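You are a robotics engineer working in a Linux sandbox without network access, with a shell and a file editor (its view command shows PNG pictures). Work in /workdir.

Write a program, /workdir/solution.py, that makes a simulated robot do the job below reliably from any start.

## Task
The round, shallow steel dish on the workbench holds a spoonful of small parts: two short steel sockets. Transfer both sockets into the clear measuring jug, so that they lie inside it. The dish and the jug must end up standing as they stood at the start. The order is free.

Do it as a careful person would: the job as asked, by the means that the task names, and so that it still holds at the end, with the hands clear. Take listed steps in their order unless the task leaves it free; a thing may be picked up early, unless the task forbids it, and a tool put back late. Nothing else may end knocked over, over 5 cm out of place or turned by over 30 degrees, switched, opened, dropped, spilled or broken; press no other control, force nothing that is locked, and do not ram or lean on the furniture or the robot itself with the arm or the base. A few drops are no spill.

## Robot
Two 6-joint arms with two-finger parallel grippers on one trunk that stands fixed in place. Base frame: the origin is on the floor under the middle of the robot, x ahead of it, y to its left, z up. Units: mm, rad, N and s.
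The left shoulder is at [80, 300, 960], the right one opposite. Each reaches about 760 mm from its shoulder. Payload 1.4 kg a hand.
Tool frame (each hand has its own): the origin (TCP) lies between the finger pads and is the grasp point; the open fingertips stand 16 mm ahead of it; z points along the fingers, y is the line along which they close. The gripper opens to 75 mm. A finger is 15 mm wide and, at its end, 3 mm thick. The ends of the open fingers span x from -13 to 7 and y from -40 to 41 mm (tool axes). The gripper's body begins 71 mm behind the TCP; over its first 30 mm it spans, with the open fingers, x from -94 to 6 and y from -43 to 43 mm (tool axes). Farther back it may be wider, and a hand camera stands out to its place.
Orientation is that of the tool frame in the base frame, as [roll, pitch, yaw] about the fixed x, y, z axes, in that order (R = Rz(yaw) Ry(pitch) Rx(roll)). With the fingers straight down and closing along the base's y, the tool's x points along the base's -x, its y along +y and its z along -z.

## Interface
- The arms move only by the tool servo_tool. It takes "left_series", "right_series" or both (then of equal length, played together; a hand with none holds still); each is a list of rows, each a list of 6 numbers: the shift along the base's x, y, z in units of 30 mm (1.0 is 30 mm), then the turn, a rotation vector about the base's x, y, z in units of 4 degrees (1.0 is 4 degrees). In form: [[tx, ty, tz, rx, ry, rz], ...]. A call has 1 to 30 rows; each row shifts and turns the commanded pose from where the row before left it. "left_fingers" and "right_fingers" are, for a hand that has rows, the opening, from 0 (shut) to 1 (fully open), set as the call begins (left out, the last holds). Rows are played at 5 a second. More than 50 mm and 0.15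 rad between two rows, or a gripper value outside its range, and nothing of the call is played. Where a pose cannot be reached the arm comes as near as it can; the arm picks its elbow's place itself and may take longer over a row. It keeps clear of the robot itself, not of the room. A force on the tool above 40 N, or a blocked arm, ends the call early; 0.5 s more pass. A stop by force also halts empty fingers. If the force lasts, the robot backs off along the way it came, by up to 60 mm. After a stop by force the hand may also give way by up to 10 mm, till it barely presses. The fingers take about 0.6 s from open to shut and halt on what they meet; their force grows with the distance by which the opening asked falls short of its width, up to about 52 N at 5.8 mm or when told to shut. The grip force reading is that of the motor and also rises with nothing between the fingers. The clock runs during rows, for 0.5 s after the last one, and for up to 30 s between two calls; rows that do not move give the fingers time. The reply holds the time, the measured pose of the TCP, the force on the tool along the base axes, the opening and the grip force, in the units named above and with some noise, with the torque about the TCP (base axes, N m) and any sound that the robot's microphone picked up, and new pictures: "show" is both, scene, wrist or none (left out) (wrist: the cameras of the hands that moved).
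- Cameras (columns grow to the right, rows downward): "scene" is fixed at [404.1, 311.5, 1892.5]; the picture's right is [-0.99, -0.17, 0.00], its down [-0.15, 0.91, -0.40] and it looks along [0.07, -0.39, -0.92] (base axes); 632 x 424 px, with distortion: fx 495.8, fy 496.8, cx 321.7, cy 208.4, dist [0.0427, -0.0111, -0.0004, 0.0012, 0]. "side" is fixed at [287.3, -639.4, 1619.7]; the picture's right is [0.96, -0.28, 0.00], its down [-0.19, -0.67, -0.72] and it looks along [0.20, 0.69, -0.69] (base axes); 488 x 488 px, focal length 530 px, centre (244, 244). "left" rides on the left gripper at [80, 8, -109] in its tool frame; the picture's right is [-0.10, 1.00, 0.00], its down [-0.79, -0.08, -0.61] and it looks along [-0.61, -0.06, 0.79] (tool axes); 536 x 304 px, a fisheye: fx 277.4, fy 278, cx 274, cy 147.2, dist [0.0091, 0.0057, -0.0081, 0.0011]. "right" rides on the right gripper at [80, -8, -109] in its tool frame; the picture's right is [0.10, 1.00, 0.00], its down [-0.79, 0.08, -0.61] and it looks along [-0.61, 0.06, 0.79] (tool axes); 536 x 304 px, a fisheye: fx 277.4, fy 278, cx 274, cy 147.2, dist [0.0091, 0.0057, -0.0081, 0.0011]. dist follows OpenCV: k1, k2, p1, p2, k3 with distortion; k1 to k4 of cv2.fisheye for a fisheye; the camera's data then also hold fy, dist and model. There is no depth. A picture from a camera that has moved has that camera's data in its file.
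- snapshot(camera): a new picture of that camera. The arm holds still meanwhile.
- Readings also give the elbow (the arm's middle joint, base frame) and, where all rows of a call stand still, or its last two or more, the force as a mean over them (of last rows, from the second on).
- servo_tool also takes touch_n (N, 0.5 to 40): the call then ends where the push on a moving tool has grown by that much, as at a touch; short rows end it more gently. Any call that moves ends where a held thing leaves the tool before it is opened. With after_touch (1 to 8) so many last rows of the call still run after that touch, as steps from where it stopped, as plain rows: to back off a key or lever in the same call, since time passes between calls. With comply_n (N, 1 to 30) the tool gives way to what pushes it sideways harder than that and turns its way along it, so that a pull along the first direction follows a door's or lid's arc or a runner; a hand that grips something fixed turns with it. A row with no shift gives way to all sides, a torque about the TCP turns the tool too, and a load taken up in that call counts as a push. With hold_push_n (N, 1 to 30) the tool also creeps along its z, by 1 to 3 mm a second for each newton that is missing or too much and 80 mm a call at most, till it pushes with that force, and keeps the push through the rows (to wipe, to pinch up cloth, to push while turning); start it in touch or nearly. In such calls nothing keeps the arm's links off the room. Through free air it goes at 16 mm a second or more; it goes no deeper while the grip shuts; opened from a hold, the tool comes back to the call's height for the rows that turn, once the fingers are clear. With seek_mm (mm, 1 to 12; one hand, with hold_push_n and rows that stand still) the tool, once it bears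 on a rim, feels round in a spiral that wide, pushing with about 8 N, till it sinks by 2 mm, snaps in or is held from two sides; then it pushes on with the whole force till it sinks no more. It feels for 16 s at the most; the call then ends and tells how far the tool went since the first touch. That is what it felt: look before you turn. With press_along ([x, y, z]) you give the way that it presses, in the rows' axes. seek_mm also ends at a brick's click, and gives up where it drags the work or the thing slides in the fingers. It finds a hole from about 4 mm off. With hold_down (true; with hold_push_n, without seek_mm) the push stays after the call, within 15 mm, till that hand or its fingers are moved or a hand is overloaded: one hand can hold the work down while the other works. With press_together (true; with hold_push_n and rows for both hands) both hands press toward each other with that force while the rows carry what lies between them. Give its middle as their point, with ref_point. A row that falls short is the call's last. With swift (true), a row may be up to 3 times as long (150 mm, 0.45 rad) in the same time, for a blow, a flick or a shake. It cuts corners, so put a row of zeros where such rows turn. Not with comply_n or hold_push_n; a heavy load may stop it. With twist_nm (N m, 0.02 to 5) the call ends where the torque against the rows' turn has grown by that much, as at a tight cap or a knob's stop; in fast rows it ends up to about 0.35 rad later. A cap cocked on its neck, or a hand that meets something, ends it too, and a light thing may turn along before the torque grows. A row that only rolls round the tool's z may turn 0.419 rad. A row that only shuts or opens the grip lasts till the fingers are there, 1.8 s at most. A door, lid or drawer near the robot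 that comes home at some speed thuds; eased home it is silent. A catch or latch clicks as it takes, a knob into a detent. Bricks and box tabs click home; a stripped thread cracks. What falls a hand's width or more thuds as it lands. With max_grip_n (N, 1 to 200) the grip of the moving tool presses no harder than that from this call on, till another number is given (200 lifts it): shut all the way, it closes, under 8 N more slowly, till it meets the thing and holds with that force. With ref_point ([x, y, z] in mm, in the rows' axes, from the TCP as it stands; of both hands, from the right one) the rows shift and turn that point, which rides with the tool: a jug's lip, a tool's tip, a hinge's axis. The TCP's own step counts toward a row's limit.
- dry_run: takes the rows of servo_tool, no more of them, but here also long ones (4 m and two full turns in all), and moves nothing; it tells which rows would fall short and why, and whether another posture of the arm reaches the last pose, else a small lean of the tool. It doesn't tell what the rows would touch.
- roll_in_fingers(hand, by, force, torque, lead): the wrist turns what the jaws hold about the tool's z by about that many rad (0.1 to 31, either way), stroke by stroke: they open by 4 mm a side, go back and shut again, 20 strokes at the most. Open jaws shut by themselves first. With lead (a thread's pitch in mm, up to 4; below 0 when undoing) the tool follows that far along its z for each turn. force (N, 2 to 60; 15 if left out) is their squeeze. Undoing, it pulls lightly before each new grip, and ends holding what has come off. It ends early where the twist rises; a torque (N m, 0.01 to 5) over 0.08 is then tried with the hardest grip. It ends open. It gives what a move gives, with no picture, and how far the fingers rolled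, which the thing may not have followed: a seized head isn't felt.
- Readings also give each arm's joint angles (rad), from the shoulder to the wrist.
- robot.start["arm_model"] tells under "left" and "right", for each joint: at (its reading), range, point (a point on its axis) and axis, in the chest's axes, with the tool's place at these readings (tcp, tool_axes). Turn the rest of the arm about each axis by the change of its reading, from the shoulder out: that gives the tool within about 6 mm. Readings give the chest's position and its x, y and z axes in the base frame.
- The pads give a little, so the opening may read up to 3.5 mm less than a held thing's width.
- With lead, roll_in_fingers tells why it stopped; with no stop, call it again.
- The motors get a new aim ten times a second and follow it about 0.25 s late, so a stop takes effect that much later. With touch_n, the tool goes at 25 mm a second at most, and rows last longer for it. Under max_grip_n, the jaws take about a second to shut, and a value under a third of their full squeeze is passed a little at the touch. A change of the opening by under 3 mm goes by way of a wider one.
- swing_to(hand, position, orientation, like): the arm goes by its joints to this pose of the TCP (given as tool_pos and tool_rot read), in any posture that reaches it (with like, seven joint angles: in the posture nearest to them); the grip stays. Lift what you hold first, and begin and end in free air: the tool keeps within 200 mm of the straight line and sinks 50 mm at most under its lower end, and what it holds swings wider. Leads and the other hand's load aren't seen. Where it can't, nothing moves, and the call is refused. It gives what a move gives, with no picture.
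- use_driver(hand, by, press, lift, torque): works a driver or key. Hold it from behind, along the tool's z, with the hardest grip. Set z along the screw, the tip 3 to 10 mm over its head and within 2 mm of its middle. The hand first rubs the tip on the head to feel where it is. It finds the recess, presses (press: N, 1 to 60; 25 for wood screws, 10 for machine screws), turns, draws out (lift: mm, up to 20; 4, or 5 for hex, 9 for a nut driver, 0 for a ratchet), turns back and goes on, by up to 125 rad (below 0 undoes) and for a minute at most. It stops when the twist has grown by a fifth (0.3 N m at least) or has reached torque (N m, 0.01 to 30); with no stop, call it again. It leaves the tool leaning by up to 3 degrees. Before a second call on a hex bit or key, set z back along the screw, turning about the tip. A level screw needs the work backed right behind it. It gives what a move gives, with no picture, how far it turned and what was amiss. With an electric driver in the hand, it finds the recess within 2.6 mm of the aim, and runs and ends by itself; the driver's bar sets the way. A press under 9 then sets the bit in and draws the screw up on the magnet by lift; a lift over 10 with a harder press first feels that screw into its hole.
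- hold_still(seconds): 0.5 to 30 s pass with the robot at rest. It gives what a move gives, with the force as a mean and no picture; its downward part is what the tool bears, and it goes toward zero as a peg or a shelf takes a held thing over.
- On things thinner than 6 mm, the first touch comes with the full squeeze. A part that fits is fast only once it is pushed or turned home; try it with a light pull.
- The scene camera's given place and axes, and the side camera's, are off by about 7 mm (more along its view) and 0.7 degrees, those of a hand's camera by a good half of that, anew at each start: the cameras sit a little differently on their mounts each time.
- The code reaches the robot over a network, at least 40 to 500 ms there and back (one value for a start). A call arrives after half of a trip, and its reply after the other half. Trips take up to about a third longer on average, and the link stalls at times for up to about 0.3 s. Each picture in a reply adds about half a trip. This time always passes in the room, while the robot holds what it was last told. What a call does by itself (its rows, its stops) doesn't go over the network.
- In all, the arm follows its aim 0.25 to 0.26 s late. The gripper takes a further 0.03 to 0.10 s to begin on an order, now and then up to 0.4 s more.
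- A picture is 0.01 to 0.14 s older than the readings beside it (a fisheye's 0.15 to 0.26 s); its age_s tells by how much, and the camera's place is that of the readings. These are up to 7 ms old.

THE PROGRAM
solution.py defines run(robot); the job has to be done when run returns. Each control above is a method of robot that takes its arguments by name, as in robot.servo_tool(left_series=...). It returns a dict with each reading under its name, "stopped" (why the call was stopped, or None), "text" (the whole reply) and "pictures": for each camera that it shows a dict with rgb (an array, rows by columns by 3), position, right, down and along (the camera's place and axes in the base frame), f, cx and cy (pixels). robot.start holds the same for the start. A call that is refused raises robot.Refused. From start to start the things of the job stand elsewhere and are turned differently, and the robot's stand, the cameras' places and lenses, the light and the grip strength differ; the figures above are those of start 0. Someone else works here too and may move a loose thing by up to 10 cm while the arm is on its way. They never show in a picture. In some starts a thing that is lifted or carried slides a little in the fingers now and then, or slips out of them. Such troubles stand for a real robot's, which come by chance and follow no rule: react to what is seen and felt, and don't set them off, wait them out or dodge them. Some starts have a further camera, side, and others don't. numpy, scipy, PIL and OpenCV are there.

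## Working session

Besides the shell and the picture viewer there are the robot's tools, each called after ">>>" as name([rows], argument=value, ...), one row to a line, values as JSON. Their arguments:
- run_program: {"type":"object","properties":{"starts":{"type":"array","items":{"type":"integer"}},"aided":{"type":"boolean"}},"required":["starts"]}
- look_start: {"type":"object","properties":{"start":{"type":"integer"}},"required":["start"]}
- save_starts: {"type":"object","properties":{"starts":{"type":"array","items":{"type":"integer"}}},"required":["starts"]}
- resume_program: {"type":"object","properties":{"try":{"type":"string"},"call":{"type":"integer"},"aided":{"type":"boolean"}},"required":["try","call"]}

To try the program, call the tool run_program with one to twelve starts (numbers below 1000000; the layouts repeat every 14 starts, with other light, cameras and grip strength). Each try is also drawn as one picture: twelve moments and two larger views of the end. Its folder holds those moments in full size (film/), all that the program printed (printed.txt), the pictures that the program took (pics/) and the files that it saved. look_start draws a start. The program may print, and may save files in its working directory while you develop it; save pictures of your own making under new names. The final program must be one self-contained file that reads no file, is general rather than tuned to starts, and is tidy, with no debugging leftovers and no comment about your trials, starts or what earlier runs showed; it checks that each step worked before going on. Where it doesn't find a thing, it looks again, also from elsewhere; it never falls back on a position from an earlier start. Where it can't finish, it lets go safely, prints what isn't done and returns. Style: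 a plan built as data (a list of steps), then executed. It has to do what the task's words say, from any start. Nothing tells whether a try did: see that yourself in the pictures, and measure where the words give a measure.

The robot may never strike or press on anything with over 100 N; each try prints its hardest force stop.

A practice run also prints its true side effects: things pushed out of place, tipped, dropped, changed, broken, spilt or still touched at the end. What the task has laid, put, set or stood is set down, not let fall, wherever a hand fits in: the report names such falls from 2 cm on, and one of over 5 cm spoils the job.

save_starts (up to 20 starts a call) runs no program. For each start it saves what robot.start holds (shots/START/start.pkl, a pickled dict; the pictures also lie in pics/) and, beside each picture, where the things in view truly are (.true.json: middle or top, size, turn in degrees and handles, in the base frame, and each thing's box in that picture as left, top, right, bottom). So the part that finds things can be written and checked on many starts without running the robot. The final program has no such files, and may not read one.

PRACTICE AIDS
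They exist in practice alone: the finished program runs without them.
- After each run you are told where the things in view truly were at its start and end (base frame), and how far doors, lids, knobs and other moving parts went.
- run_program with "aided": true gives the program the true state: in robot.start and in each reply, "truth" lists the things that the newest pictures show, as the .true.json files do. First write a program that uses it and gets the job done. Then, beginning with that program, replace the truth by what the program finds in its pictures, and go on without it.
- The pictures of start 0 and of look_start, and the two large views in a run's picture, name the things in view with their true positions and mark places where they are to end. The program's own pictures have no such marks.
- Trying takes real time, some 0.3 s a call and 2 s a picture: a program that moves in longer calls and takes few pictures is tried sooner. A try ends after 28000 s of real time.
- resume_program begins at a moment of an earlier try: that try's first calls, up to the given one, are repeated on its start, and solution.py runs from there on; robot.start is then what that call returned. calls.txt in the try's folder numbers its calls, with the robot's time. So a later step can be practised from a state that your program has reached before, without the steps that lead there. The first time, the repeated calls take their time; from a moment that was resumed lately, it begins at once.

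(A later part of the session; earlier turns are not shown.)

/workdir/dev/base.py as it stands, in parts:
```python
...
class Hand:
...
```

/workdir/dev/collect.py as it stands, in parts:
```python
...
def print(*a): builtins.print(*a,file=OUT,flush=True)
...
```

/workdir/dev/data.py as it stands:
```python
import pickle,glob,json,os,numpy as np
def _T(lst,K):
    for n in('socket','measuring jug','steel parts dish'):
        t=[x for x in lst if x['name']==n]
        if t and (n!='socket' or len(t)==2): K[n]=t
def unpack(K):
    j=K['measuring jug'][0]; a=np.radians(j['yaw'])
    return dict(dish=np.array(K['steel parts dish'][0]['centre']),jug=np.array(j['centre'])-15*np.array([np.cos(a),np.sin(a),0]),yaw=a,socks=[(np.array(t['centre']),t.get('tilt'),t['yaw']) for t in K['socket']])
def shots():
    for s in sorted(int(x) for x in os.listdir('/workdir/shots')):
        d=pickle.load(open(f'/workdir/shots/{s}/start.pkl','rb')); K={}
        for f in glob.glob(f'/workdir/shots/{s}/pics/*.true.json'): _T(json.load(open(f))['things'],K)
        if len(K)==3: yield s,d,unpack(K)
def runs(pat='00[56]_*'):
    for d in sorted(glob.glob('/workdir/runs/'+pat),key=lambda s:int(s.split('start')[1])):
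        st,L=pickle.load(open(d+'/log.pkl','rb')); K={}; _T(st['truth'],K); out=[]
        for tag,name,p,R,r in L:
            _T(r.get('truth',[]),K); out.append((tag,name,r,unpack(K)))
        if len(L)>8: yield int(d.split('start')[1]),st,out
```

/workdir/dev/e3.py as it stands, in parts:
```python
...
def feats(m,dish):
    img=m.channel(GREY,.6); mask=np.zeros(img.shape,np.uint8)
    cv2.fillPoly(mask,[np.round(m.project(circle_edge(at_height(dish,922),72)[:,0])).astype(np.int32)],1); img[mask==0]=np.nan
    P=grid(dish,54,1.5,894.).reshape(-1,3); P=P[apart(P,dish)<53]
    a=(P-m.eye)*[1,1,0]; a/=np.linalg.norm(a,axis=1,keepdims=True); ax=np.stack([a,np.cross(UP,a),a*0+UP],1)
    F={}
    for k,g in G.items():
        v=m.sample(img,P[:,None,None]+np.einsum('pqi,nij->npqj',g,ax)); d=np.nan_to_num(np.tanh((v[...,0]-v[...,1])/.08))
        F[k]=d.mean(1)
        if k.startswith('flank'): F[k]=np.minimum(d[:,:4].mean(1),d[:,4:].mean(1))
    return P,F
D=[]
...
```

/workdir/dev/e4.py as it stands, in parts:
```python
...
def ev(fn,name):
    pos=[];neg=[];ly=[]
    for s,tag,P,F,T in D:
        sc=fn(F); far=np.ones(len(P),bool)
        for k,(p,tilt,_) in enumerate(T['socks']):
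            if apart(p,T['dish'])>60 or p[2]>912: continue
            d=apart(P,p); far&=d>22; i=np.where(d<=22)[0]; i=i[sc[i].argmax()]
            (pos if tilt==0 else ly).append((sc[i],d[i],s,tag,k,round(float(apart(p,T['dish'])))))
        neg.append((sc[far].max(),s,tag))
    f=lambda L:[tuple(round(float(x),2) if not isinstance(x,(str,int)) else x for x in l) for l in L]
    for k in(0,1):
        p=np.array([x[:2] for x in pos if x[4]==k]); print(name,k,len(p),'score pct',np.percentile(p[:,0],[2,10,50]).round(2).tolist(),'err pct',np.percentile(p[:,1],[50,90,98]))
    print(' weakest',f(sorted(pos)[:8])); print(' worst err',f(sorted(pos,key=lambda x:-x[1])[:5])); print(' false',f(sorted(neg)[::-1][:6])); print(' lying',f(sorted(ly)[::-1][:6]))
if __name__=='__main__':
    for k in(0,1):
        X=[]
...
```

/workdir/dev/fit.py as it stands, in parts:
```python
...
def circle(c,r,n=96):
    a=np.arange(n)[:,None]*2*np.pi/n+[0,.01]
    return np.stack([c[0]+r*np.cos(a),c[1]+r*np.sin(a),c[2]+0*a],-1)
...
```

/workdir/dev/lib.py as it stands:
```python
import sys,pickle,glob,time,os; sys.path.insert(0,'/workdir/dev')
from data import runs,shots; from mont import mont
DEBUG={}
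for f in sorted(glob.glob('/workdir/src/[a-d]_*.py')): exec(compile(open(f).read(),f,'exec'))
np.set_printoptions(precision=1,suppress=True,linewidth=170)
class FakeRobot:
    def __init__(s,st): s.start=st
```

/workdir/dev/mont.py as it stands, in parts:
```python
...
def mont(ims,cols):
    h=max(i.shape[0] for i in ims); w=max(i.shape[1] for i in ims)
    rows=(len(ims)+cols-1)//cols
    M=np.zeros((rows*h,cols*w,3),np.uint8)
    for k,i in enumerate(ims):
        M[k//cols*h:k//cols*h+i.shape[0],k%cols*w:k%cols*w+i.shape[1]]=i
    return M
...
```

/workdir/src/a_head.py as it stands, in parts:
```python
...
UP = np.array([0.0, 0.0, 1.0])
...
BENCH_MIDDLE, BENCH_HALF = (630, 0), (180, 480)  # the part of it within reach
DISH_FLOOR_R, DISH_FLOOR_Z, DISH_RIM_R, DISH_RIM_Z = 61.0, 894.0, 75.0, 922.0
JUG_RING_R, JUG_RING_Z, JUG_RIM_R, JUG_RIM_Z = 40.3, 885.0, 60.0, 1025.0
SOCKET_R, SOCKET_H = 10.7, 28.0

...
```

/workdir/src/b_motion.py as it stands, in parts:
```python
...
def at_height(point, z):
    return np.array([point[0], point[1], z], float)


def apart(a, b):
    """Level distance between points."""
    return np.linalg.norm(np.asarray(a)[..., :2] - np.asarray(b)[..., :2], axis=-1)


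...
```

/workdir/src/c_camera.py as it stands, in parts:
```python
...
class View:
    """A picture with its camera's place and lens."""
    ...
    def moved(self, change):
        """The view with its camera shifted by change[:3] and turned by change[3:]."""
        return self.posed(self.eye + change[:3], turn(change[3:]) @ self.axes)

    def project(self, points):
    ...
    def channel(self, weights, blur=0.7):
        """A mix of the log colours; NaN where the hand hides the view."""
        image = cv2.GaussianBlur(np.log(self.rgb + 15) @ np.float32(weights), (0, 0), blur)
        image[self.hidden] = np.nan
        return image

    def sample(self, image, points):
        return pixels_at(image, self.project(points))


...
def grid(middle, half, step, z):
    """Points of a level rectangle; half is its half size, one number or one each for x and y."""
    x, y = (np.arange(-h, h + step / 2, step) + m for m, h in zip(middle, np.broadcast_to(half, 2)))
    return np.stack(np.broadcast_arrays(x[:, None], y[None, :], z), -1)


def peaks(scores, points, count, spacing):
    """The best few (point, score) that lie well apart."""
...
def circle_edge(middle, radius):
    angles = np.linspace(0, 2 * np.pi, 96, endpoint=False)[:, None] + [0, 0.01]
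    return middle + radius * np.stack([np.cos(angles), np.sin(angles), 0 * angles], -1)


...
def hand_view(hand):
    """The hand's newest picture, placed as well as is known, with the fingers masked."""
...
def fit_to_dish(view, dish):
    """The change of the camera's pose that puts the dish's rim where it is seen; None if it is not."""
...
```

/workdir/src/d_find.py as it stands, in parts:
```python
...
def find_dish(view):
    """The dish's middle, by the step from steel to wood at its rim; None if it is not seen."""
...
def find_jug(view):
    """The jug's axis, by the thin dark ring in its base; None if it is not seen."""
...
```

```bash
cd /workdir/dev; cat > e7.py <<'E'
from lib import *
O=pickle.load(open('/tmp/scene.pkl','rb'))
def disc(r):
    k=np.hypot(*np.mgrid[-r:r+1,-r:r+1])<=r; return (k/k.sum()).astype(np.float32)
def blob(v,d,soft=.02,rad=12,edge=52):
    P=grid(d,80,1.,906.); img=v.channel(GREY,.3)
    pl=cv2.remap(img,v.project(P).astype(np.float32),None,cv2.INTER_CUBIC); pl=cv2.GaussianBlur(pl,(0,0),1.2)
    gx,gy=np.gradient(pl)
    c=v.eye+(at_height(d,894)-v.eye)*(906-v.eye[2])/(894-v.eye[2])
    rel=(P-c)[...,:2]; r=np.linalg.norm(rel,axis=-1)+1e-6; rad_=(gx*rel[...,0]+gy*rel[...,1])/r; tan=(-gx*rel[...,1]+gy*rel[...,0])/r
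    w=np.clip((edge-r)/6,0,1)
    g=np.hypot(tan*np.sqrt(2-w*w),rad_*w)*(r<62)
    e=np.tanh(g/soft).astype(np.float32)
    sc=cv2.filter2D(e,-1,disc(rad)); sc[apart(P,d)>52]=0
    return P,sc,pl,e
if __name__=='__main__':
  for kw in(dict(),dict(soft=.01),dict(soft=.04),dict(rad=14),dict(edge=56)):
    pos=[];neg=[]
    for s,tag,v,d,j,T,_ in O:
        v.rgb=v.rgb.astype(np.float32); P,sc,_,_=blob(v,d,**kw); far=np.ones(sc.shape,bool)
        for k,(p,tilt,_) in enumerate(T['socks']):
            if apart(p,T['dish'])>60: continue
            dd=apart(P,p-T['dish']+d); far&=dd>24; i=np.where(dd<20,sc,-1).argmax(); pos.append((sc.flat[i],dd.flat[i],s,k,tilt))
        neg.append((sc[far].max(),s))
    f=lambda L:[tuple(round(float(x),2) if not isinstance(x,(str,int)) else x for x in l) for l in L]
    A=np.array(pos); N=np.array(neg)
    print(kw,'score',np.percentile(A[:,0],[2,10,50]).round(2).tolist(),'err up',np.percentile(A[A[:,4]==0,1],[50,90,98]),'err lying',np.percentile(A[A[:,4]!=0,1],[50,90,98]),'false',np.percentile(N[:,0],[50,90,98]).round(2).tolist())
    print('  weak',f(sorted(pos)[:5]),'\n  false',f(sorted(neg)[::-1][:6]))
E
python e7.py; cat > v6.py <<'E'
from e7 import *
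ims=[]
for s,tag,v,d,j,T,_ in [o for o in O if o[1]=='park' and o[0]>=20]+[o for o in O if o[1]=='start' and o[0] in(15,17,28,70,49,56,42,45)]:
    v.rgb=v.rgb.astype(np.float32); P,sc,pl,e=blob(v,d)
    i=cv2.remap(v.rgb[...,::-1].copy(),v.project(grid(d,80,.75,906.)).astype(np.float32),None,cv2.INTER_CUBIC).clip(0,255).astype(np.uint8)
    for p,_,_ in T['socks']: q=(p-T['dish']+80)/.75; cv2.circle(i,(int(q[1]),int(q[0])),2,(0,255,0),-1)
    for p,x in peaks(sc,P,2,22): q=(p-d+80)/.75; cv2.circle(i,(int(q[1]),int(q[0])),int(x*20),(0,0,255),1)
    cv2.putText(i,f'{s}',(5,20),0,0.6,(0,255,255),2); ims.append(i)
cv2.imwrite('c.png',mont(ims,8))
E
python v6.py && echo ok
```

```text
{} score [0.61, 0.72, 0.84] err up [ 9.1 12.5 17. ] err lying [ 7.8 15.1 16.9] false [0.54, 0.67, 0.94]
  weak [(0.42, 7.0, 69, 0, 0), (0.52, 8.06, 76, 0, 0), (0.55, 8.06, 44, 0, 0), (0.58, 3.61, 30, 0, 0), (0.58, 3.16, 30, 0, 0)] 
  false [(0.97, 17), (0.97, 17), (0.96, 28), (0.94, 28), (0.92, 28), (0.88, 70)]
{'soft': 0.01} score [0.77, 0.86, 0.94] err up [10.  14.3 19.1] err lying [ 7.8 15.9 18.4] false [0.75, 0.87, 0.99]
  weak [(0.47, 7.0, 69, 0, 0), (0.72, 8.06, 76, 0, 0), (0.74, 5.1, 30, 0, 0), (0.74, 8.6, 30, 0, 0), (0.76, 8.06, 44, 0, 0)] 
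  false [(1.0, 17), (1.0, 17), (1.0, 28), (0.99, 28), (0.98, 70), (0.98, 28)]
{'soft': 0.04} score [0.4, 0.53, 0.68] err up [ 8.1 10.6 14. ] err lying [ 7.1 12.5 16.9] false [0.35, 0.46, 0.8]
  weak [(0.31, 3.16, 76, 0, 0), (0.34, 1.0, 44, 0, 0), (0.36, 7.0, 69, 0, 0), (0.38, 2.83, 30, 0, 0), (0.38, 3.16, 30, 0, 0)] 
  false [(0.85, 17), (0.84, 17), (0.8, 28), (0.8, 28), (0.79, 28), (0.68, 70)]
{'rad': 14} score [0.62, 0.72, 0.83] err up [ 4.2  7.7 16.7] err lying [ 6.7 12.7 14.8] false [0.55, 0.67, 0.91]
  weak [(0.31, 9.0, 69, 0, 0), (0.57, 1.41, 76, 0, 0), (0.59, 2.0, 44, 0, 0), (0.61, 8.25, 15, 0, 0), (0.61, 3.16, 72, 0, 0)] 
  false [(0.95, 17), (0.94, 17), (0.92, 28), (0.91, 28), (0.88, 28), (0.86, 70)]
{'edge': 56} score [0.61, 0.72, 0.84] err up [ 9.1 12.5 17. ] err lying [ 7.8 15.1 16.9] false [0.59, 0.74, 0.94]
  weak [(0.42, 7.0, 69, 0, 0), (0.52, 8.06, 76, 0, 0), (0.55, 8.06, 44, 0, 0), (0.58, 3.61, 30, 0, 0), (0.58, 3.16, 30, 0, 0)] 
  false [(0.97, 17), (0.97, 17), (0.96, 28), (0.94, 28), (0.92, 28), (0.88, 70)]
ok
```

View /workdir/dev/c.png

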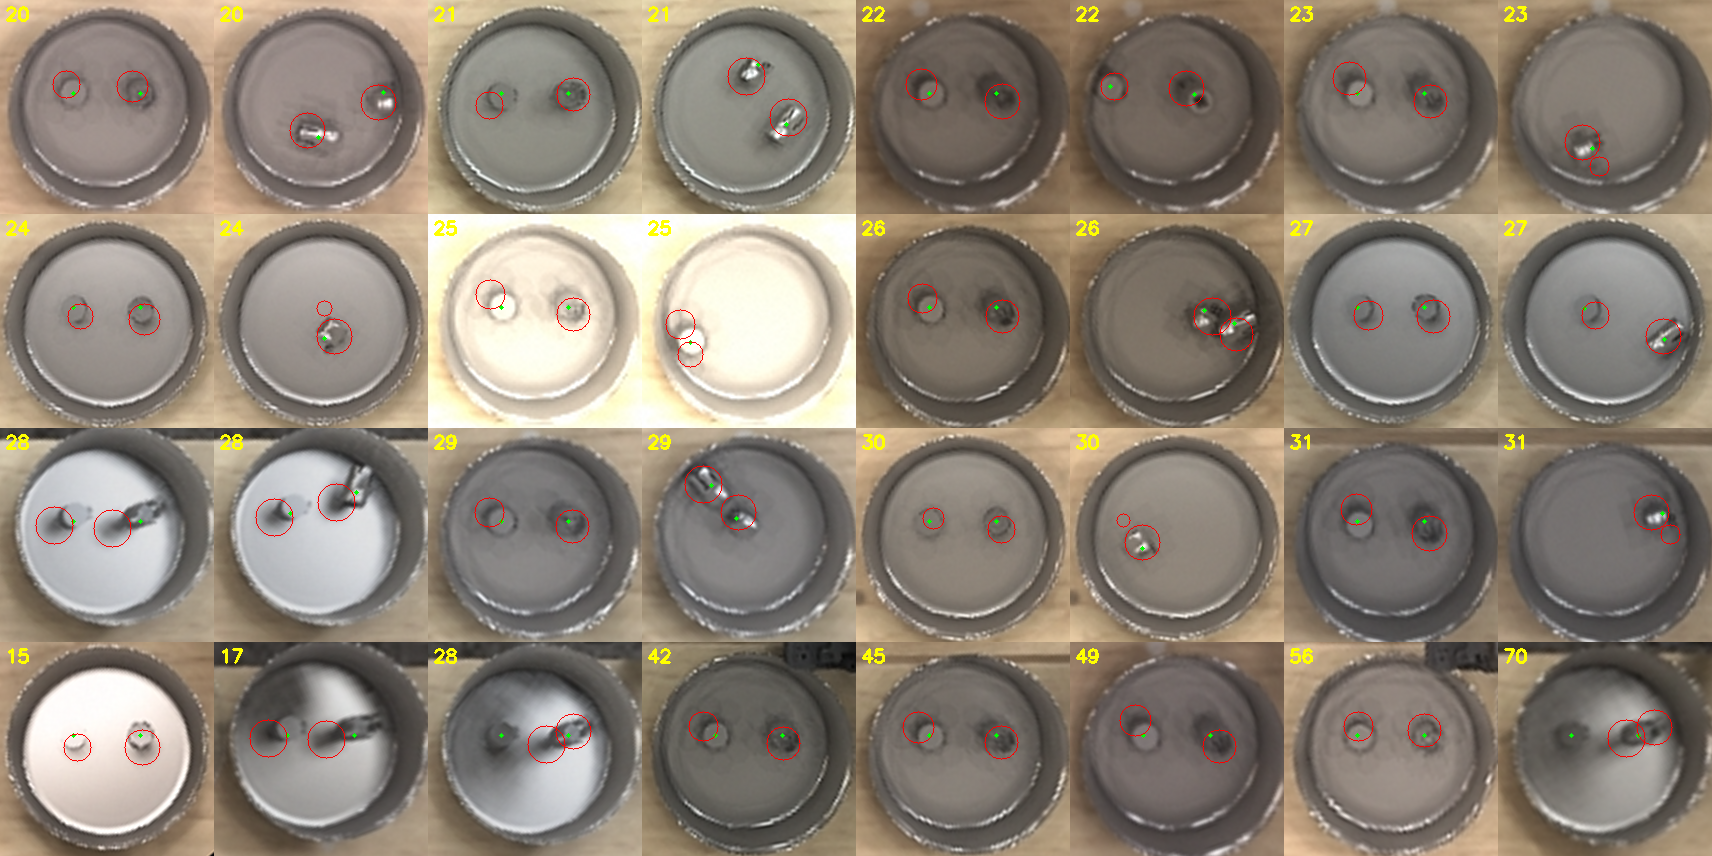

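```bash
cd /workdir/dev; cat > e7.py <<'E'
from lib import *
O=pickle.load(open('/tmp/scene.pkl','rb'))
def blob(v,d,soft=.15,sig=9,edge=55,gap=3.5):
    P=grid(d,70,1.,906.); img=v.channel(GREY,.5)
    c=v.eye+(at_height(d,894)-v.eye)*(906-v.eye[2])/(894-v.eye[2])
    out=(P-c)*[1,1,0]; r=np.linalg.norm(out,axis=-1)+1e-6; out=out/r[...,None]; tan=np.cross(UP,out)
    m=v.sample(img,P)
    bend=lambda w:np.abs(v.sample(img,P+gap*w)+v.sample(img,P-gap*w)-2*m)
    a,b=bend(tan),bend(out)
    e=np.tanh(np.where(r<edge,(a+b)/2,a*.7*(r<edge+4))/soft).astype(np.float32)
    e=np.maximum(e-np.median(e[r<edge]),0)
    sc=cv2.GaussianBlur(e,(0,0),sig); sc[apart(P,d)>52]=0
    return P,sc,m,e
if __name__=='__main__':
  for kw in(dict(),dict(soft=.08),dict(soft=.3),dict(sig=7),dict(edge=52),dict(gap=2.5)):
    pos=[];neg=[]
    for s,tag,v,d,j,T,_ in O:
        v.rgb=v.rgb.astype(np.float32); P,sc,_,_=blob(v,d,**kw); far=np.ones(sc.shape,bool)
        for k,(p,tilt,_) in enumerate(T['socks']):
            if apart(p,T['dish'])>60: continue
            dd=apart(P,p-T['dish']+d); far&=dd>28; i=np.where(dd<16,sc,-1).argmax(); pos.append((sc.flat[i],dd.flat[i],s,k,tilt))
        neg.append((sc[far].max(),s))
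    f=lambda L:[tuple(round(float(x),2) if not isinstance(x,(str,int)) else x for x in l) for l in L]
    A=np.array(pos); N=np.array(neg); U=A[:,4]==0
    print(kw,'up',np.percentile(A[U,0],[2,10,50,98]).round(2).tolist(),'ly',np.percentile(A[~U,0],[0,10,50]).round(2).tolist(),'err up',np.percentile(A[U,1],[50,90,98]),'err ly',np.percentile(A[~U,1],[50,90,98]),'false',np.percentile(N[:,0],[50,90,98,100]).round(2).tolist())
E
python e7.py; sed -i 's/peaks(sc,P,2,22)/peaks(sc,P,2,24)/; s/int(x\*20)/int(x*50)/' v6.py; python v6.py && echo ok
```

```text
{} up [0.18, 0.25, 0.33, 0.51] ly [0.36, 0.44, 0.51] err up [5.  8.1 9.7] err ly [ 4.2 13.  15.6] false [0.1, 0.14, 0.23, 0.33]
{'soft': 0.08} up [0.27, 0.34, 0.41, 0.59] ly [0.43, 0.5, 0.59] err up [4.5 7.8 9.4] err ly [ 5.  12.7 15.3] false [0.15, 0.2, 0.29, 0.38]
{'soft': 0.3} up [0.1, 0.15, 0.21, 0.37] ly [0.25, 0.31, 0.38] err up [ 5.   8.6 10.2] err ly [ 4.2  9.2 14. ] false [0.06, 0.08, 0.15, 0.25]
{'sig': 7} up [0.2, 0.3, 0.39, 0.58] ly [0.46, 0.53, 0.62] err up [ 7.1  9.9 11.1] err ly [ 4.5  8.6 13.8] false [0.1, 0.15, 0.25, 0.39]
{'edge': 52} up [0.18, 0.25, 0.34, 0.52] ly [0.35, 0.44, 0.51] err up [4.5 8.2 9.7] err ly [ 5.4 12.9 15.2] false [0.09, 0.13, 0.21, 0.3]
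{'gap': 2.5} up [0.12, 0.18, 0.25, 0.42] ly [0.29, 0.35, 0.43] err up [5.  8.1 9.5] err ly [ 4.5 13.4 15.8] false [0.07, 0.1, 0.17, 0.27]
ok
```

View /workdir/dev/c.png

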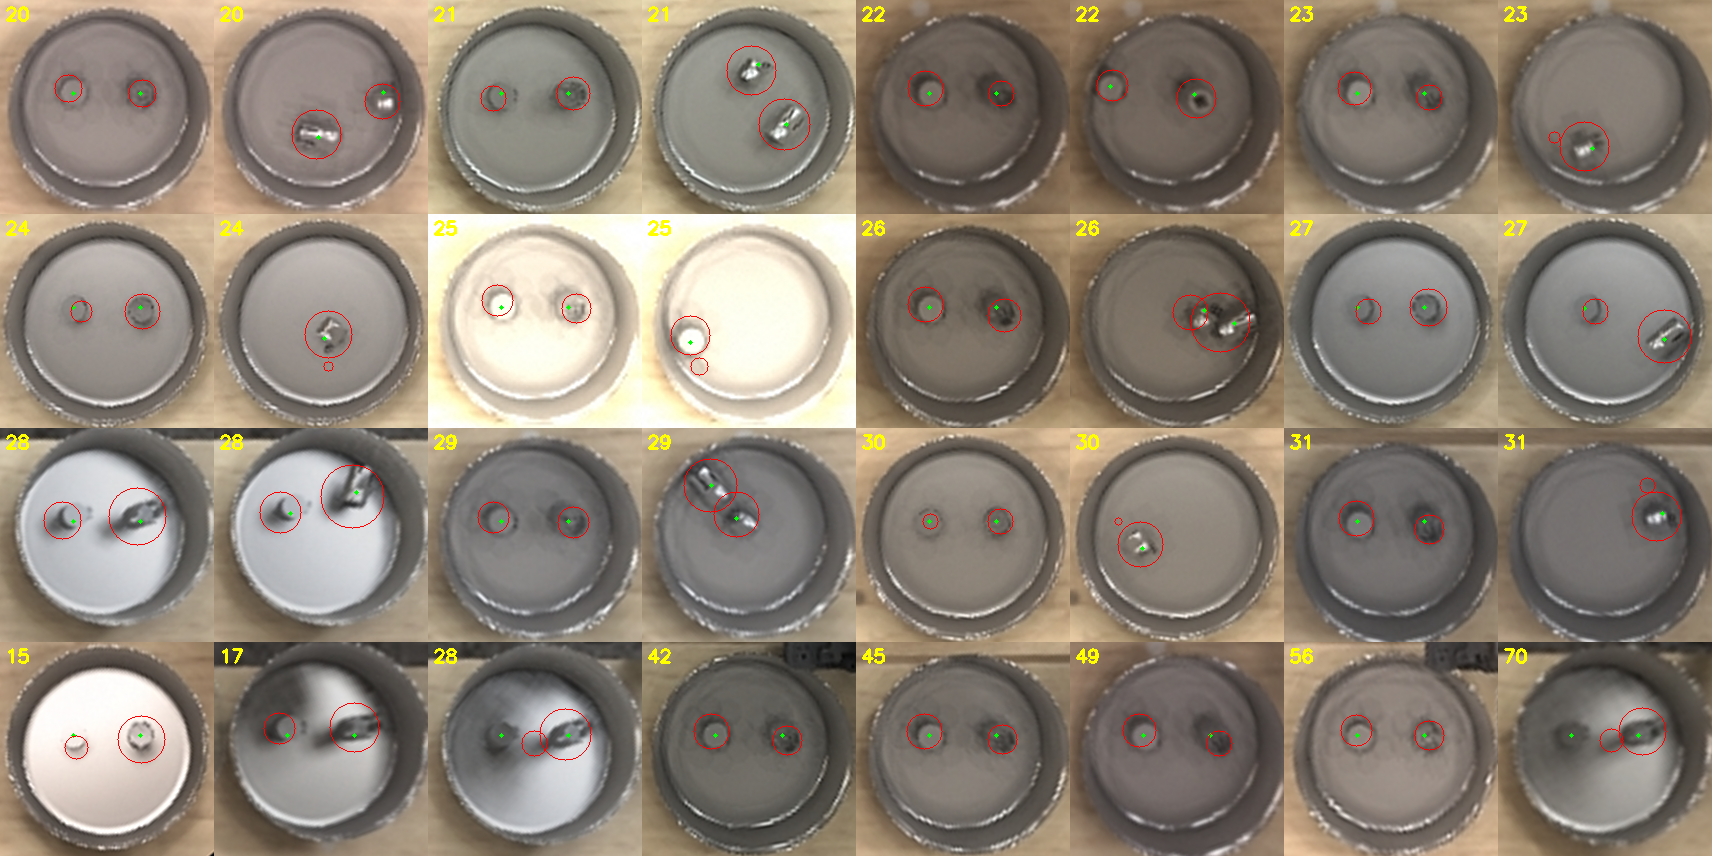

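```bash
cd /workdir/dev; sed -i "s/if k.startswith('flank'): F\[k\]=np.minimum/if k.startswith('flank'): F[k+'m']=F[k]; F[k]=np.minimum/" e3.py; sed -i "s/    return P,F/    F['seen']=np.isfinite(m.sample(img,P[:,None]+np.einsum('pi,nij->npj',np.vstack([G['flank'][:,1],G['disc'][:,0]]),ax))).mean(1)\n    return P,F/" e3.py; python e3.py; cat > e8.py <<'E'
from lib import *
D=pickle.load(open('/tmp/feats.pkl','rb')); O=pickle.load(open('/tmp/fits.pkl','rb'))
from scipy.ndimage import maximum_filter
def ev(fn,name):
    err={t:[] for t in('lookA','lookB','near')}; pres=[]; emp=[]; ly=[]
    for o,(s,tag,P,F,T) in zip(O,D):
        sc=fn(F); m=o[2]; far=apart(P,T['dish'])<45
        for k,(p,tilt,_) in enumerate(T['socks']):
            if apart(p,T['dish'])>60 or p[2]>912: continue
            a=at_height(p-m.eye,0); a/=np.linalg.norm(a); q=P-p; far&=~((np.abs(q@np.cross(UP,a))<20)&(q@a>-28)&(q@a<45))
            d=apart(P,p); i=np.where(d<=11)[0]; i=i[sc[i].argmax()]
            if F['seen'][d.argmin()]<.8: continue
            if tilt==0: err[tag].append((d[i],sc[i],s)); pres.append((sc[d<6].max(),s,tag,k))
            else: ly.append((d[i],sc[i]))
        idx=np.where(far)[0][::150]; emp+=[sc[apart(P,P[i])<6].max() for i in idx]
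    print(name,{t:np.percentile(np.array(e)[:,0],[50,90,98]).round(1).tolist() for t,e in err.items()},'lying err',np.percentile(np.array(ly)[:,0],[50,90]),'score',np.percentile(np.array(ly)[:,1],[10,50]).round(2).tolist())
    print('   present',np.percentile([p[0] for p in pres],[0,1,3,10,50]).round(2).tolist(),'empty',np.percentile(emp,[50,90,97,99]).round(2).tolist(),[(round(float(p[0]),2),)+p[1:] for p in sorted(pres)[:4]])
ev(lambda F:np.maximum((2*F['flank']+F['foot']+3*F['disc'])/6,(2*F['flank']+F['foot']+.5*F['foot2']+F['flank2']+F['lip']+.5*F['behind'])/6),'A')
ev(lambda F:np.maximum((F['flankm']+F['foot']+4*F['disc'])/6,(2*F['flankm']+F['foot']+F['foot2']+F['flank2m']+F['lip'])/6),'B')
ev(lambda F:np.maximum((2*F['flankm']+F['foot']+5*F['disc'])/8,(2*F['flankm']+F['foot']+2*F['flank2m']+2*F['lip'])/7),'C')
ev(lambda F:np.maximum((2*F['flankm']+F['foot']+3*F['disc'])/6,(2*F['flankm']+F['foot']+.5*F['foot2']+2*F['flank2m']+F['lip'])/6.5),'D')
ev(lambda F:np.maximum((8*F['flankm']+3*F['foot']+12*F['disc'])/23,(8*F['flankm']+3*F['foot']+3*F['foot2']+8*F['flank2m']+4*F['lip'])/26),'E')
E
python e8.py
```

```text
A {'lookA': [2.1, 3.5, 10.0], 'lookB': [2.1, 3.6, 10.1], 'near': [2.1, 4.0, 10.5]} lying err [ 7.  10.1] score [0.43, 0.64]
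   present [0.17, 0.3, 0.42, 0.57, 0.85] empty [0.12, 0.3, 0.4, 0.46] [(0.17, 22, 'near', 0), (0.17, 22, 'lookB', 0), (0.19, 24, 'lookA', 1), (0.28, 24, 'near', 1)]
B {'lookA': [2.1, 3.5, 4.7], 'lookB': [2.1, 3.1, 4.5], 'near': [2.1, 3.3, 5.0]} lying err [ 8.1 10.6] score [0.57, 0.69]
   present [0.3, 0.46, 0.56, 0.71, 0.92] empty [0.19, 0.35, 0.45, 0.53] [(0.3, 24, 'lookA', 1), (0.32, 24, 'near', 1), (0.41, 24, 'lookB', 1), (0.44, 13, 'near', 1)]
C {'lookA': [2.1, 3.6, 4.7], 'lookB': [2.1, 3.5, 9.2], 'near': [2.2, 4.3, 10.3]} lying err [ 7.4 10.1] score [0.56, 0.7]
   present [0.29, 0.48, 0.55, 0.67, 0.92] empty [0.22, 0.4, 0.54, 0.59] [(0.29, 24, 'lookA', 1), (0.32, 24, 'near', 1), (0.41, 24, 'lookB', 1), (0.47, 22, 'lookB', 0)]
D {'lookA': [2.1, 3.0, 5.3], 'lookB': [2.1, 3.5, 10.2], 'near': [2.1, 3.6, 10.5]} lying err [ 7.5 10.2] score [0.5, 0.67]
   present [0.28, 0.43, 0.52, 0.62, 0.9] empty [0.15, 0.36, 0.46, 0.51] [(0.28, 24, 'lookA', 1), (0.35, 24, 'near', 1), (0.4, 22, 'lookB', 0), (0.4, 24, 'lookB', 1)]
E {'lookA': [2.1, 3.0, 8.6], 'lookB': [2.1, 3.5, 10.0], 'near': [2.1, 3.5, 10.5]} lying err [ 7.5 10.3] score [0.52, 0.67]
   present [0.28, 0.43, 0.54, 0.63, 0.9] empty [0.14, 0.35, 0.46, 0.51] [(0.28, 24, 'lookA', 1), (0.35, 24, 'near', 1), (0.4, 22, 'lookB', 0), (0.41, 24, 'lookB', 1)]
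```

```bash
cd /workdir/src; cat >> d_find.py <<'E'
def change_scores(before, after, points, shift=0.0):
    """Where two pictures of one camera differ by a socket's size; shift is how far the ground itself moved."""
    change = 0.0
    for weights, soft in ((GREY, 0.2), (WOODY, 0.15)):
        old, new = before.channel(weights), after.sample(after.channel(weights), points)
        steps = np.array([new - before.sample(old, points - shift + play)
                          for play in grid((0, 0), 1.5, 1.5, 0.0).reshape(-1, 3)])
        steps -= np.nanmedian(steps[len(steps) // 2])
        change = np.maximum(change, np.tanh(np.nan_to_num(np.abs(steps).min(0)) / soft))
    return cv2.GaussianBlur(change.astype(np.float32), (0, 0), 7 / apart(points[0, 0], points[0, 1]))


# ---------------------------------------------------------------- sockets in the dish

def detail_scores(view, dish, points):
    """Fine detail on the dish's smooth floor, seen from above: a socket, however it lies."""
    image, points = view.channel(GREY, 0.5), points + 12 * UP
    floor = at_height(dish, DISH_FLOOR_Z)
    outward = (points - floor - (view.eye - floor) * 12 / (view.eye - floor)[2]) * [1, 1, 0]
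    radius = np.linalg.norm(outward, axis=-1) + 1e-6
    outward /= radius[..., None]
    across, around = (
        np.abs(view.sample(image, points + way) + view.sample(image, points - way) - 2 * view.sample(image, points))
        for way in (3.5 * outward, 3.5 * np.cross(UP, outward)))
    inside = radius < DISH_FLOOR_R - 7  # farther out, the floor's own edge shows across
    detail = np.where(inside, (across + around) / 2, 0.7 * around * (radius < DISH_FLOOR_R - 2))
    detail = np.tanh(np.nan_to_num(detail) / 0.15)
    detail = np.maximum(detail - np.median(detail[inside]), 0)
    return cv2.GaussianBlur(detail.astype(np.float32), (0, 0), 8 / apart(points[0, 0], points[0, 1]))


def socket_looks():
    """Two ways that a standing socket looks, as groups (weight, pairs of a brighter and a darker point).

    A point is (away from the camera, sideways, up) from the middle of the socket's foot.
    """
    r = 9.3

    def flanks(heights):
        return [((0, side * (r + 2), z), (0, side * (r - 2), z)) for side in (-1, 1) for z in heights]

    def front(bright, dark):
        return [((-r, y, bright), (-r, y, dark)) for y in (-4, 0, 4)]

    face = [[((r + 3 * out) * np.cos(angle), (r + 2 * out) * np.sin(angle), 14) for out in (-1, 1)]
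            for angle in np.arange(12) * np.pi / 6]
    lip = [((-7.5, y, 26), (-2, y, 28)) for y in (-5, -2.5, 2.5, 5)]
    low, high, foot = flanks((-1, 2, 5, 8)), flanks((12, 17, 22, 27)), front(-9, -1)
    bright_faced = [(1, low), (1, foot), (4, face)]
    hollow = [(2, low), (1, foot), (1, front(5, -0.5)), (1, high), (1, lip)]
    return bright_faced, hollow


def standing_scores(view, dish, points):
    """How well a standing socket shows at each point from the side, and what share of it is in view."""
    image = view.channel(GREY, 0.6)
    mouth = view.project(circle_edge(at_height(dish, DISH_RIM_Z), DISH_RIM_R - 3)[:, 0])
    image[cv2.fillPoly(np.zeros(image.shape, np.uint8), [np.round(mouth).astype(np.int32)], 1) == 0] = np.nan
    away = (points - view.eye) * [1, 1, 0]
    away /= np.linalg.norm(away, axis=-1, keepdims=True)
    axes = np.stack([away, np.cross(UP, away), np.broadcast_to(UP, away.shape)], -2)
    scores, shares = [], []
    for look in socket_looks():
        pairs = np.vstack([group for _, group in look])
        weights = np.concatenate([[weight / len(group)] * len(group) for weight, group in look])
        bright, dark = (view.sample(image, points[..., None, :] + pairs[:, end] @ axes) for end in (0, 1))
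        scores.append(np.average(np.nan_to_num(np.tanh((bright - dark) / 0.08)), -1, weights))
        shares.append(np.average(np.isfinite(bright - dark), -1, weights))
    return np.max(scores, 0), np.min(shares, 0)


Socket = namedtuple("Socket", "foot standing")


def find_sockets(side_view, top_view, dish, count):
    """Up to count sockets in the dish, by what a view from the side and one from above show together."""
    points = grid(dish, DISH_FLOOR_R + 8, 1.5, DISH_FLOOR_Z)
    standing, _ = standing_scores(side_view, dish, points)
    detail = detail_scores(top_view, dish, points)
    free, sockets = apart(points, dish) < DISH_FLOOR_R - 8, []
    DEBUG['socks']=[]
    for _ in range(count):
        foot, score = peaks(np.where(free, standing + 1.8 * detail, 0), points, 1, 0)[0]
        here = apart(points, foot) < 1
        DEBUG['socks'].append((foot,score,standing[here].max(),detail[here].max()))
        if score < 0.9:
            break
        sockets.append(Socket(foot, standing[here].max() > 0.7))
        away = (foot - side_view.eye) * [1, 1, 0] / apart(foot, side_view.eye)
        in_line = np.abs((points - foot) @ np.cross(UP, away)) < 10
        standing[in_line] *= 0.6  # the socket's top and its mirror image lie there
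        free &= apart(points, foot) > 2 * SOCKET_R - 3
    return sockets


def is_gone(view, dish, socket):
    """Whether a socket that was seen standing is plainly no longer there."""
    scores, shares = standing_scores(view, dish, grid(socket.foot, 4.5, 1.5, DISH_FLOOR_Z))
    DEBUG['gone']=DEBUG.get('gone',[])+[(round(float(scores.max()),2),round(float(shares.mean()),2))]
    return socket.standing and shares.mean() > 0.7 and scores.max() < 0.45 * shares.mean()


E
sed -i 's/^SOCKET_R, SOCKET_H = 10.7, 28.0/SOCKET_R, SOCKET_H = 13.0, 28.0/' a_head.py
cd ../dev; cat > e9.py <<'E'
from lib import *
np.set_printoptions(precision=2)
rows=[]; jugs=[]
for s,st,L in list(runs())+list(runs('010_*')):
    sc=[(k,l) for k,l in enumerate(L) if l[0] in('park','back') and 'scene' in l[2].get('pictures',{})]
    V=[View(l[2]['pictures']['scene']) for k,l in sc]; d=find_dish(V[0]); j0=find_jug(V[0])
    pairs=[(0,sc[0][0]+1)]
    if s>=20: pairs.append((1,sc[1][0]-1))
    else: pairs.append((1,sc[1][0]+1))
    H=Hand(FakeRobot(st),'left')
    for vi,k in pairs:
        tag,_,r,T=L[k]
        if tag!='lookA': continue
        if s==26: d=find_dish(V[vi])
        H.reply=r; H.drift=d*[1,1,0]-T['dish']*[1,1,0]; v=hand_view(H); m=v.moved(fit_to_dish(v,d))
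        truth=[(p-T['dish']+d,t) for p,t,_ in T['socks'] if apart(p,T['dish'])<60]
        S=find_sockets(m,V[vi],d,2)
        for n,(f,score,a,b) in enumerate(DEBUG['socks']):
            e=[apart(f,p) for p,t in truth]; i=int(np.argmin(e)); rows.append((s,vi,n<len(truth),score,a,b,e[i],truth[i][1]))
    j=[j0]+[find_jug(v) for v in V[1:]]; line=[]
    for a in range(1,len(V)):
        if j[a] is None: continue
        P=grid(j[a],70,1.5,897.); c=change_scores(V[a-1],V[a],P,j[a]-j[a-1]); line.append(round(float(c[apart(P,j[a])<45].max()),2))
    P=grid(BENCH_MIDDLE,BENCH_HALF,2.,891.); c=change_scores(V[0],V[-1],P); c[(apart(P,d)<85)|(apart(P,j0)<60)]=0; p,x=peaks(c,P,1,0)[0]
    T=L[-1][3]; print(s,'jug',line,'bench',round(float(x),2),[round(float(apart(p-d,q-T['dish']))) for q,_,_ in T['socks'] if q[2]<892 and apart(q,T['jug'])>55],end=' | ')
R=np.array(rows,float); real=R[R[:,2]>0]; print('\nreal lowest\n',real[np.argsort(real[:,3])[:5]],'\nworst err\n',real[np.argsort(-real[:,6])[:7]]); f=R[R[:,2]==0]; print('false highest\n',f[np.argsort(-f[:,3])[:5]])
print(np.percentile(real[real[:,7]==0,6],[50,90]),np.percentile(real[real[:,7]!=0,6],[50,90]))
E
python e9.py
```

```text
0 jug [0.96, 0.68, 0.92] bench 0.21 [] | 1 jug [0.6, 0.52, 0.1] bench 0.08 [] | 2 jug [0.73, 0.78, 0.1] bench 0.24 [] | 4 jug [0.53, 0.76, 0.04] bench 0.07 [] | 5 jug [0.62, 0.71, 0.28] bench 0.46 [] | 6 jug [0.7, 0.66, 0.04] bench 0.07 [] | 7 jug [0.7, 0.64, 0.05] bench 0.18 [] | Traceback (most recent call last):
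  File "/workdir/dev/e9.py", line 23, in <module>
    P=grid(j[a],70,1.5,897.); c=change_scores(V[a-1],V[a],P,j[a]-j[a-1]); line.append(round(float(c[apart(P,j[a])<45].max()),2))
                                                            ~~~~^~~~~~~
TypeError: unsupported operand type(s) for -: 'float' and 'NoneType'
```

```bash
cd /workdir/dev; sed -i 's/        if j\[a\] is None: continue/        if j[a] is None or j[a-1] is None: continue/; s/round(float(x),2),\[round/round(float(x),2),(p-j0)[:2].round() if x>.2 else "",[round/' e9.py; python e9.py
```

```text
0 jug [0.96, 0.68, 0.92] bench 0.21 [  76. -112.] [] | 1 jug [0.6, 0.52, 0.1] bench 0.08  [] | 2 jug [0.73, 0.78, 0.1] bench 0.24 [133. -29.] [] | 4 jug [0.53, 0.76, 0.04] bench 0.07  [] | 5 jug [0.62, 0.71, 0.28] bench 0.46 [-43.  42.] [] | 6 jug [0.7, 0.66, 0.04] bench 0.07  [] | 7 jug [0.7, 0.64, 0.05] bench 0.18  [] | 8 jug [0.99] bench 0.14  [] | 9 jug [0.99, 0.74, 0.99] bench 0.11  [] | 10 jug [0.64, 0.57, 0.03] bench 0.08  [] | 11 jug [0.7, 0.82, 0.04] bench 0.04  [] | 12 jug [0.97] bench 0.24 [  19. -129.] [] | 13 jug [0.68, 0.78, 0.03] bench 0.08  [] | 15 jug [0.61, 0.71, 0.05] bench 0.06  [] | 17 jug [0.65, 0.84, 0.04] bench 0.17  [] | 20 jug [0.01] bench 0.05  [] | 21 jug [0.01] bench 0.04  [] | 22 jug [0.02] bench 0.05  [] | 23 jug [0.01] bench 0.8 [127.  53.] [9] | 24 jug [0.01] bench 0.91 [124. 137.] [1] | 25 jug [0.01] bench 0.6 [115. 128.] [9] | 26 jug [0.02] bench 0.76 [123. 347.] [] | 27 jug [0.02] bench 0.06  [] | 28 jug [0.01] bench 0.04  [] | 29 jug [0.02] bench 0.06  [] | 30 jug [0.01] bench 0.89 [ 75. 160.] [4] | 31 jug [] bench 0.89 [115.  62.] [1] | 
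real lowest
 [[ 0.    1.    1.    1.09  0.79  0.16  3.2   0.  ]
 [24.    0.    1.    1.16  0.79  0.21  2.06  0.  ]
 [30.    0.    1.    1.17  0.84  0.18  3.54  0.  ]
 [27.    0.    1.    1.2   0.83  0.21  0.71  0.  ]
 [22.    1.    1.    1.21  0.6   0.34  1.8   0.  ]] 
worst err
 [[21.    1.    1.    1.71  0.83  0.49 11.8  90.  ]
 [21.    1.    1.    1.74  0.79  0.53 11.8  90.  ]
 [20.    1.    1.    1.5   0.78  0.4  11.01 90.  ]
 [26.    1.    1.    1.36  0.42  0.53 10.   90.  ]
 [28.    1.    1.    1.68  0.54  0.63  9.62 90.  ]
 [29.    1.    1.    1.55  0.6   0.53  8.06 90.  ]
 [29.    1.    1.    1.69  0.87  0.45  7.5  90.  ]]
false highest
 [[ 4.    1.    0.    1.03  0.18  0.47 42.62 90.  ]
 [17.    1.    0.    1.    0.23  0.43 20.62  0.  ]
 [ 9.    1.    0.    0.79  0.36  0.24 22.28  0.  ]
 [10.    1.    0.    0.75  0.36  0.22 24.6   0.  ]
 [25.    1.    0.    0.69  0.34  0.2  19.47  0.  ]]
[2.06 2.69] [ 6.8  11.41]
```

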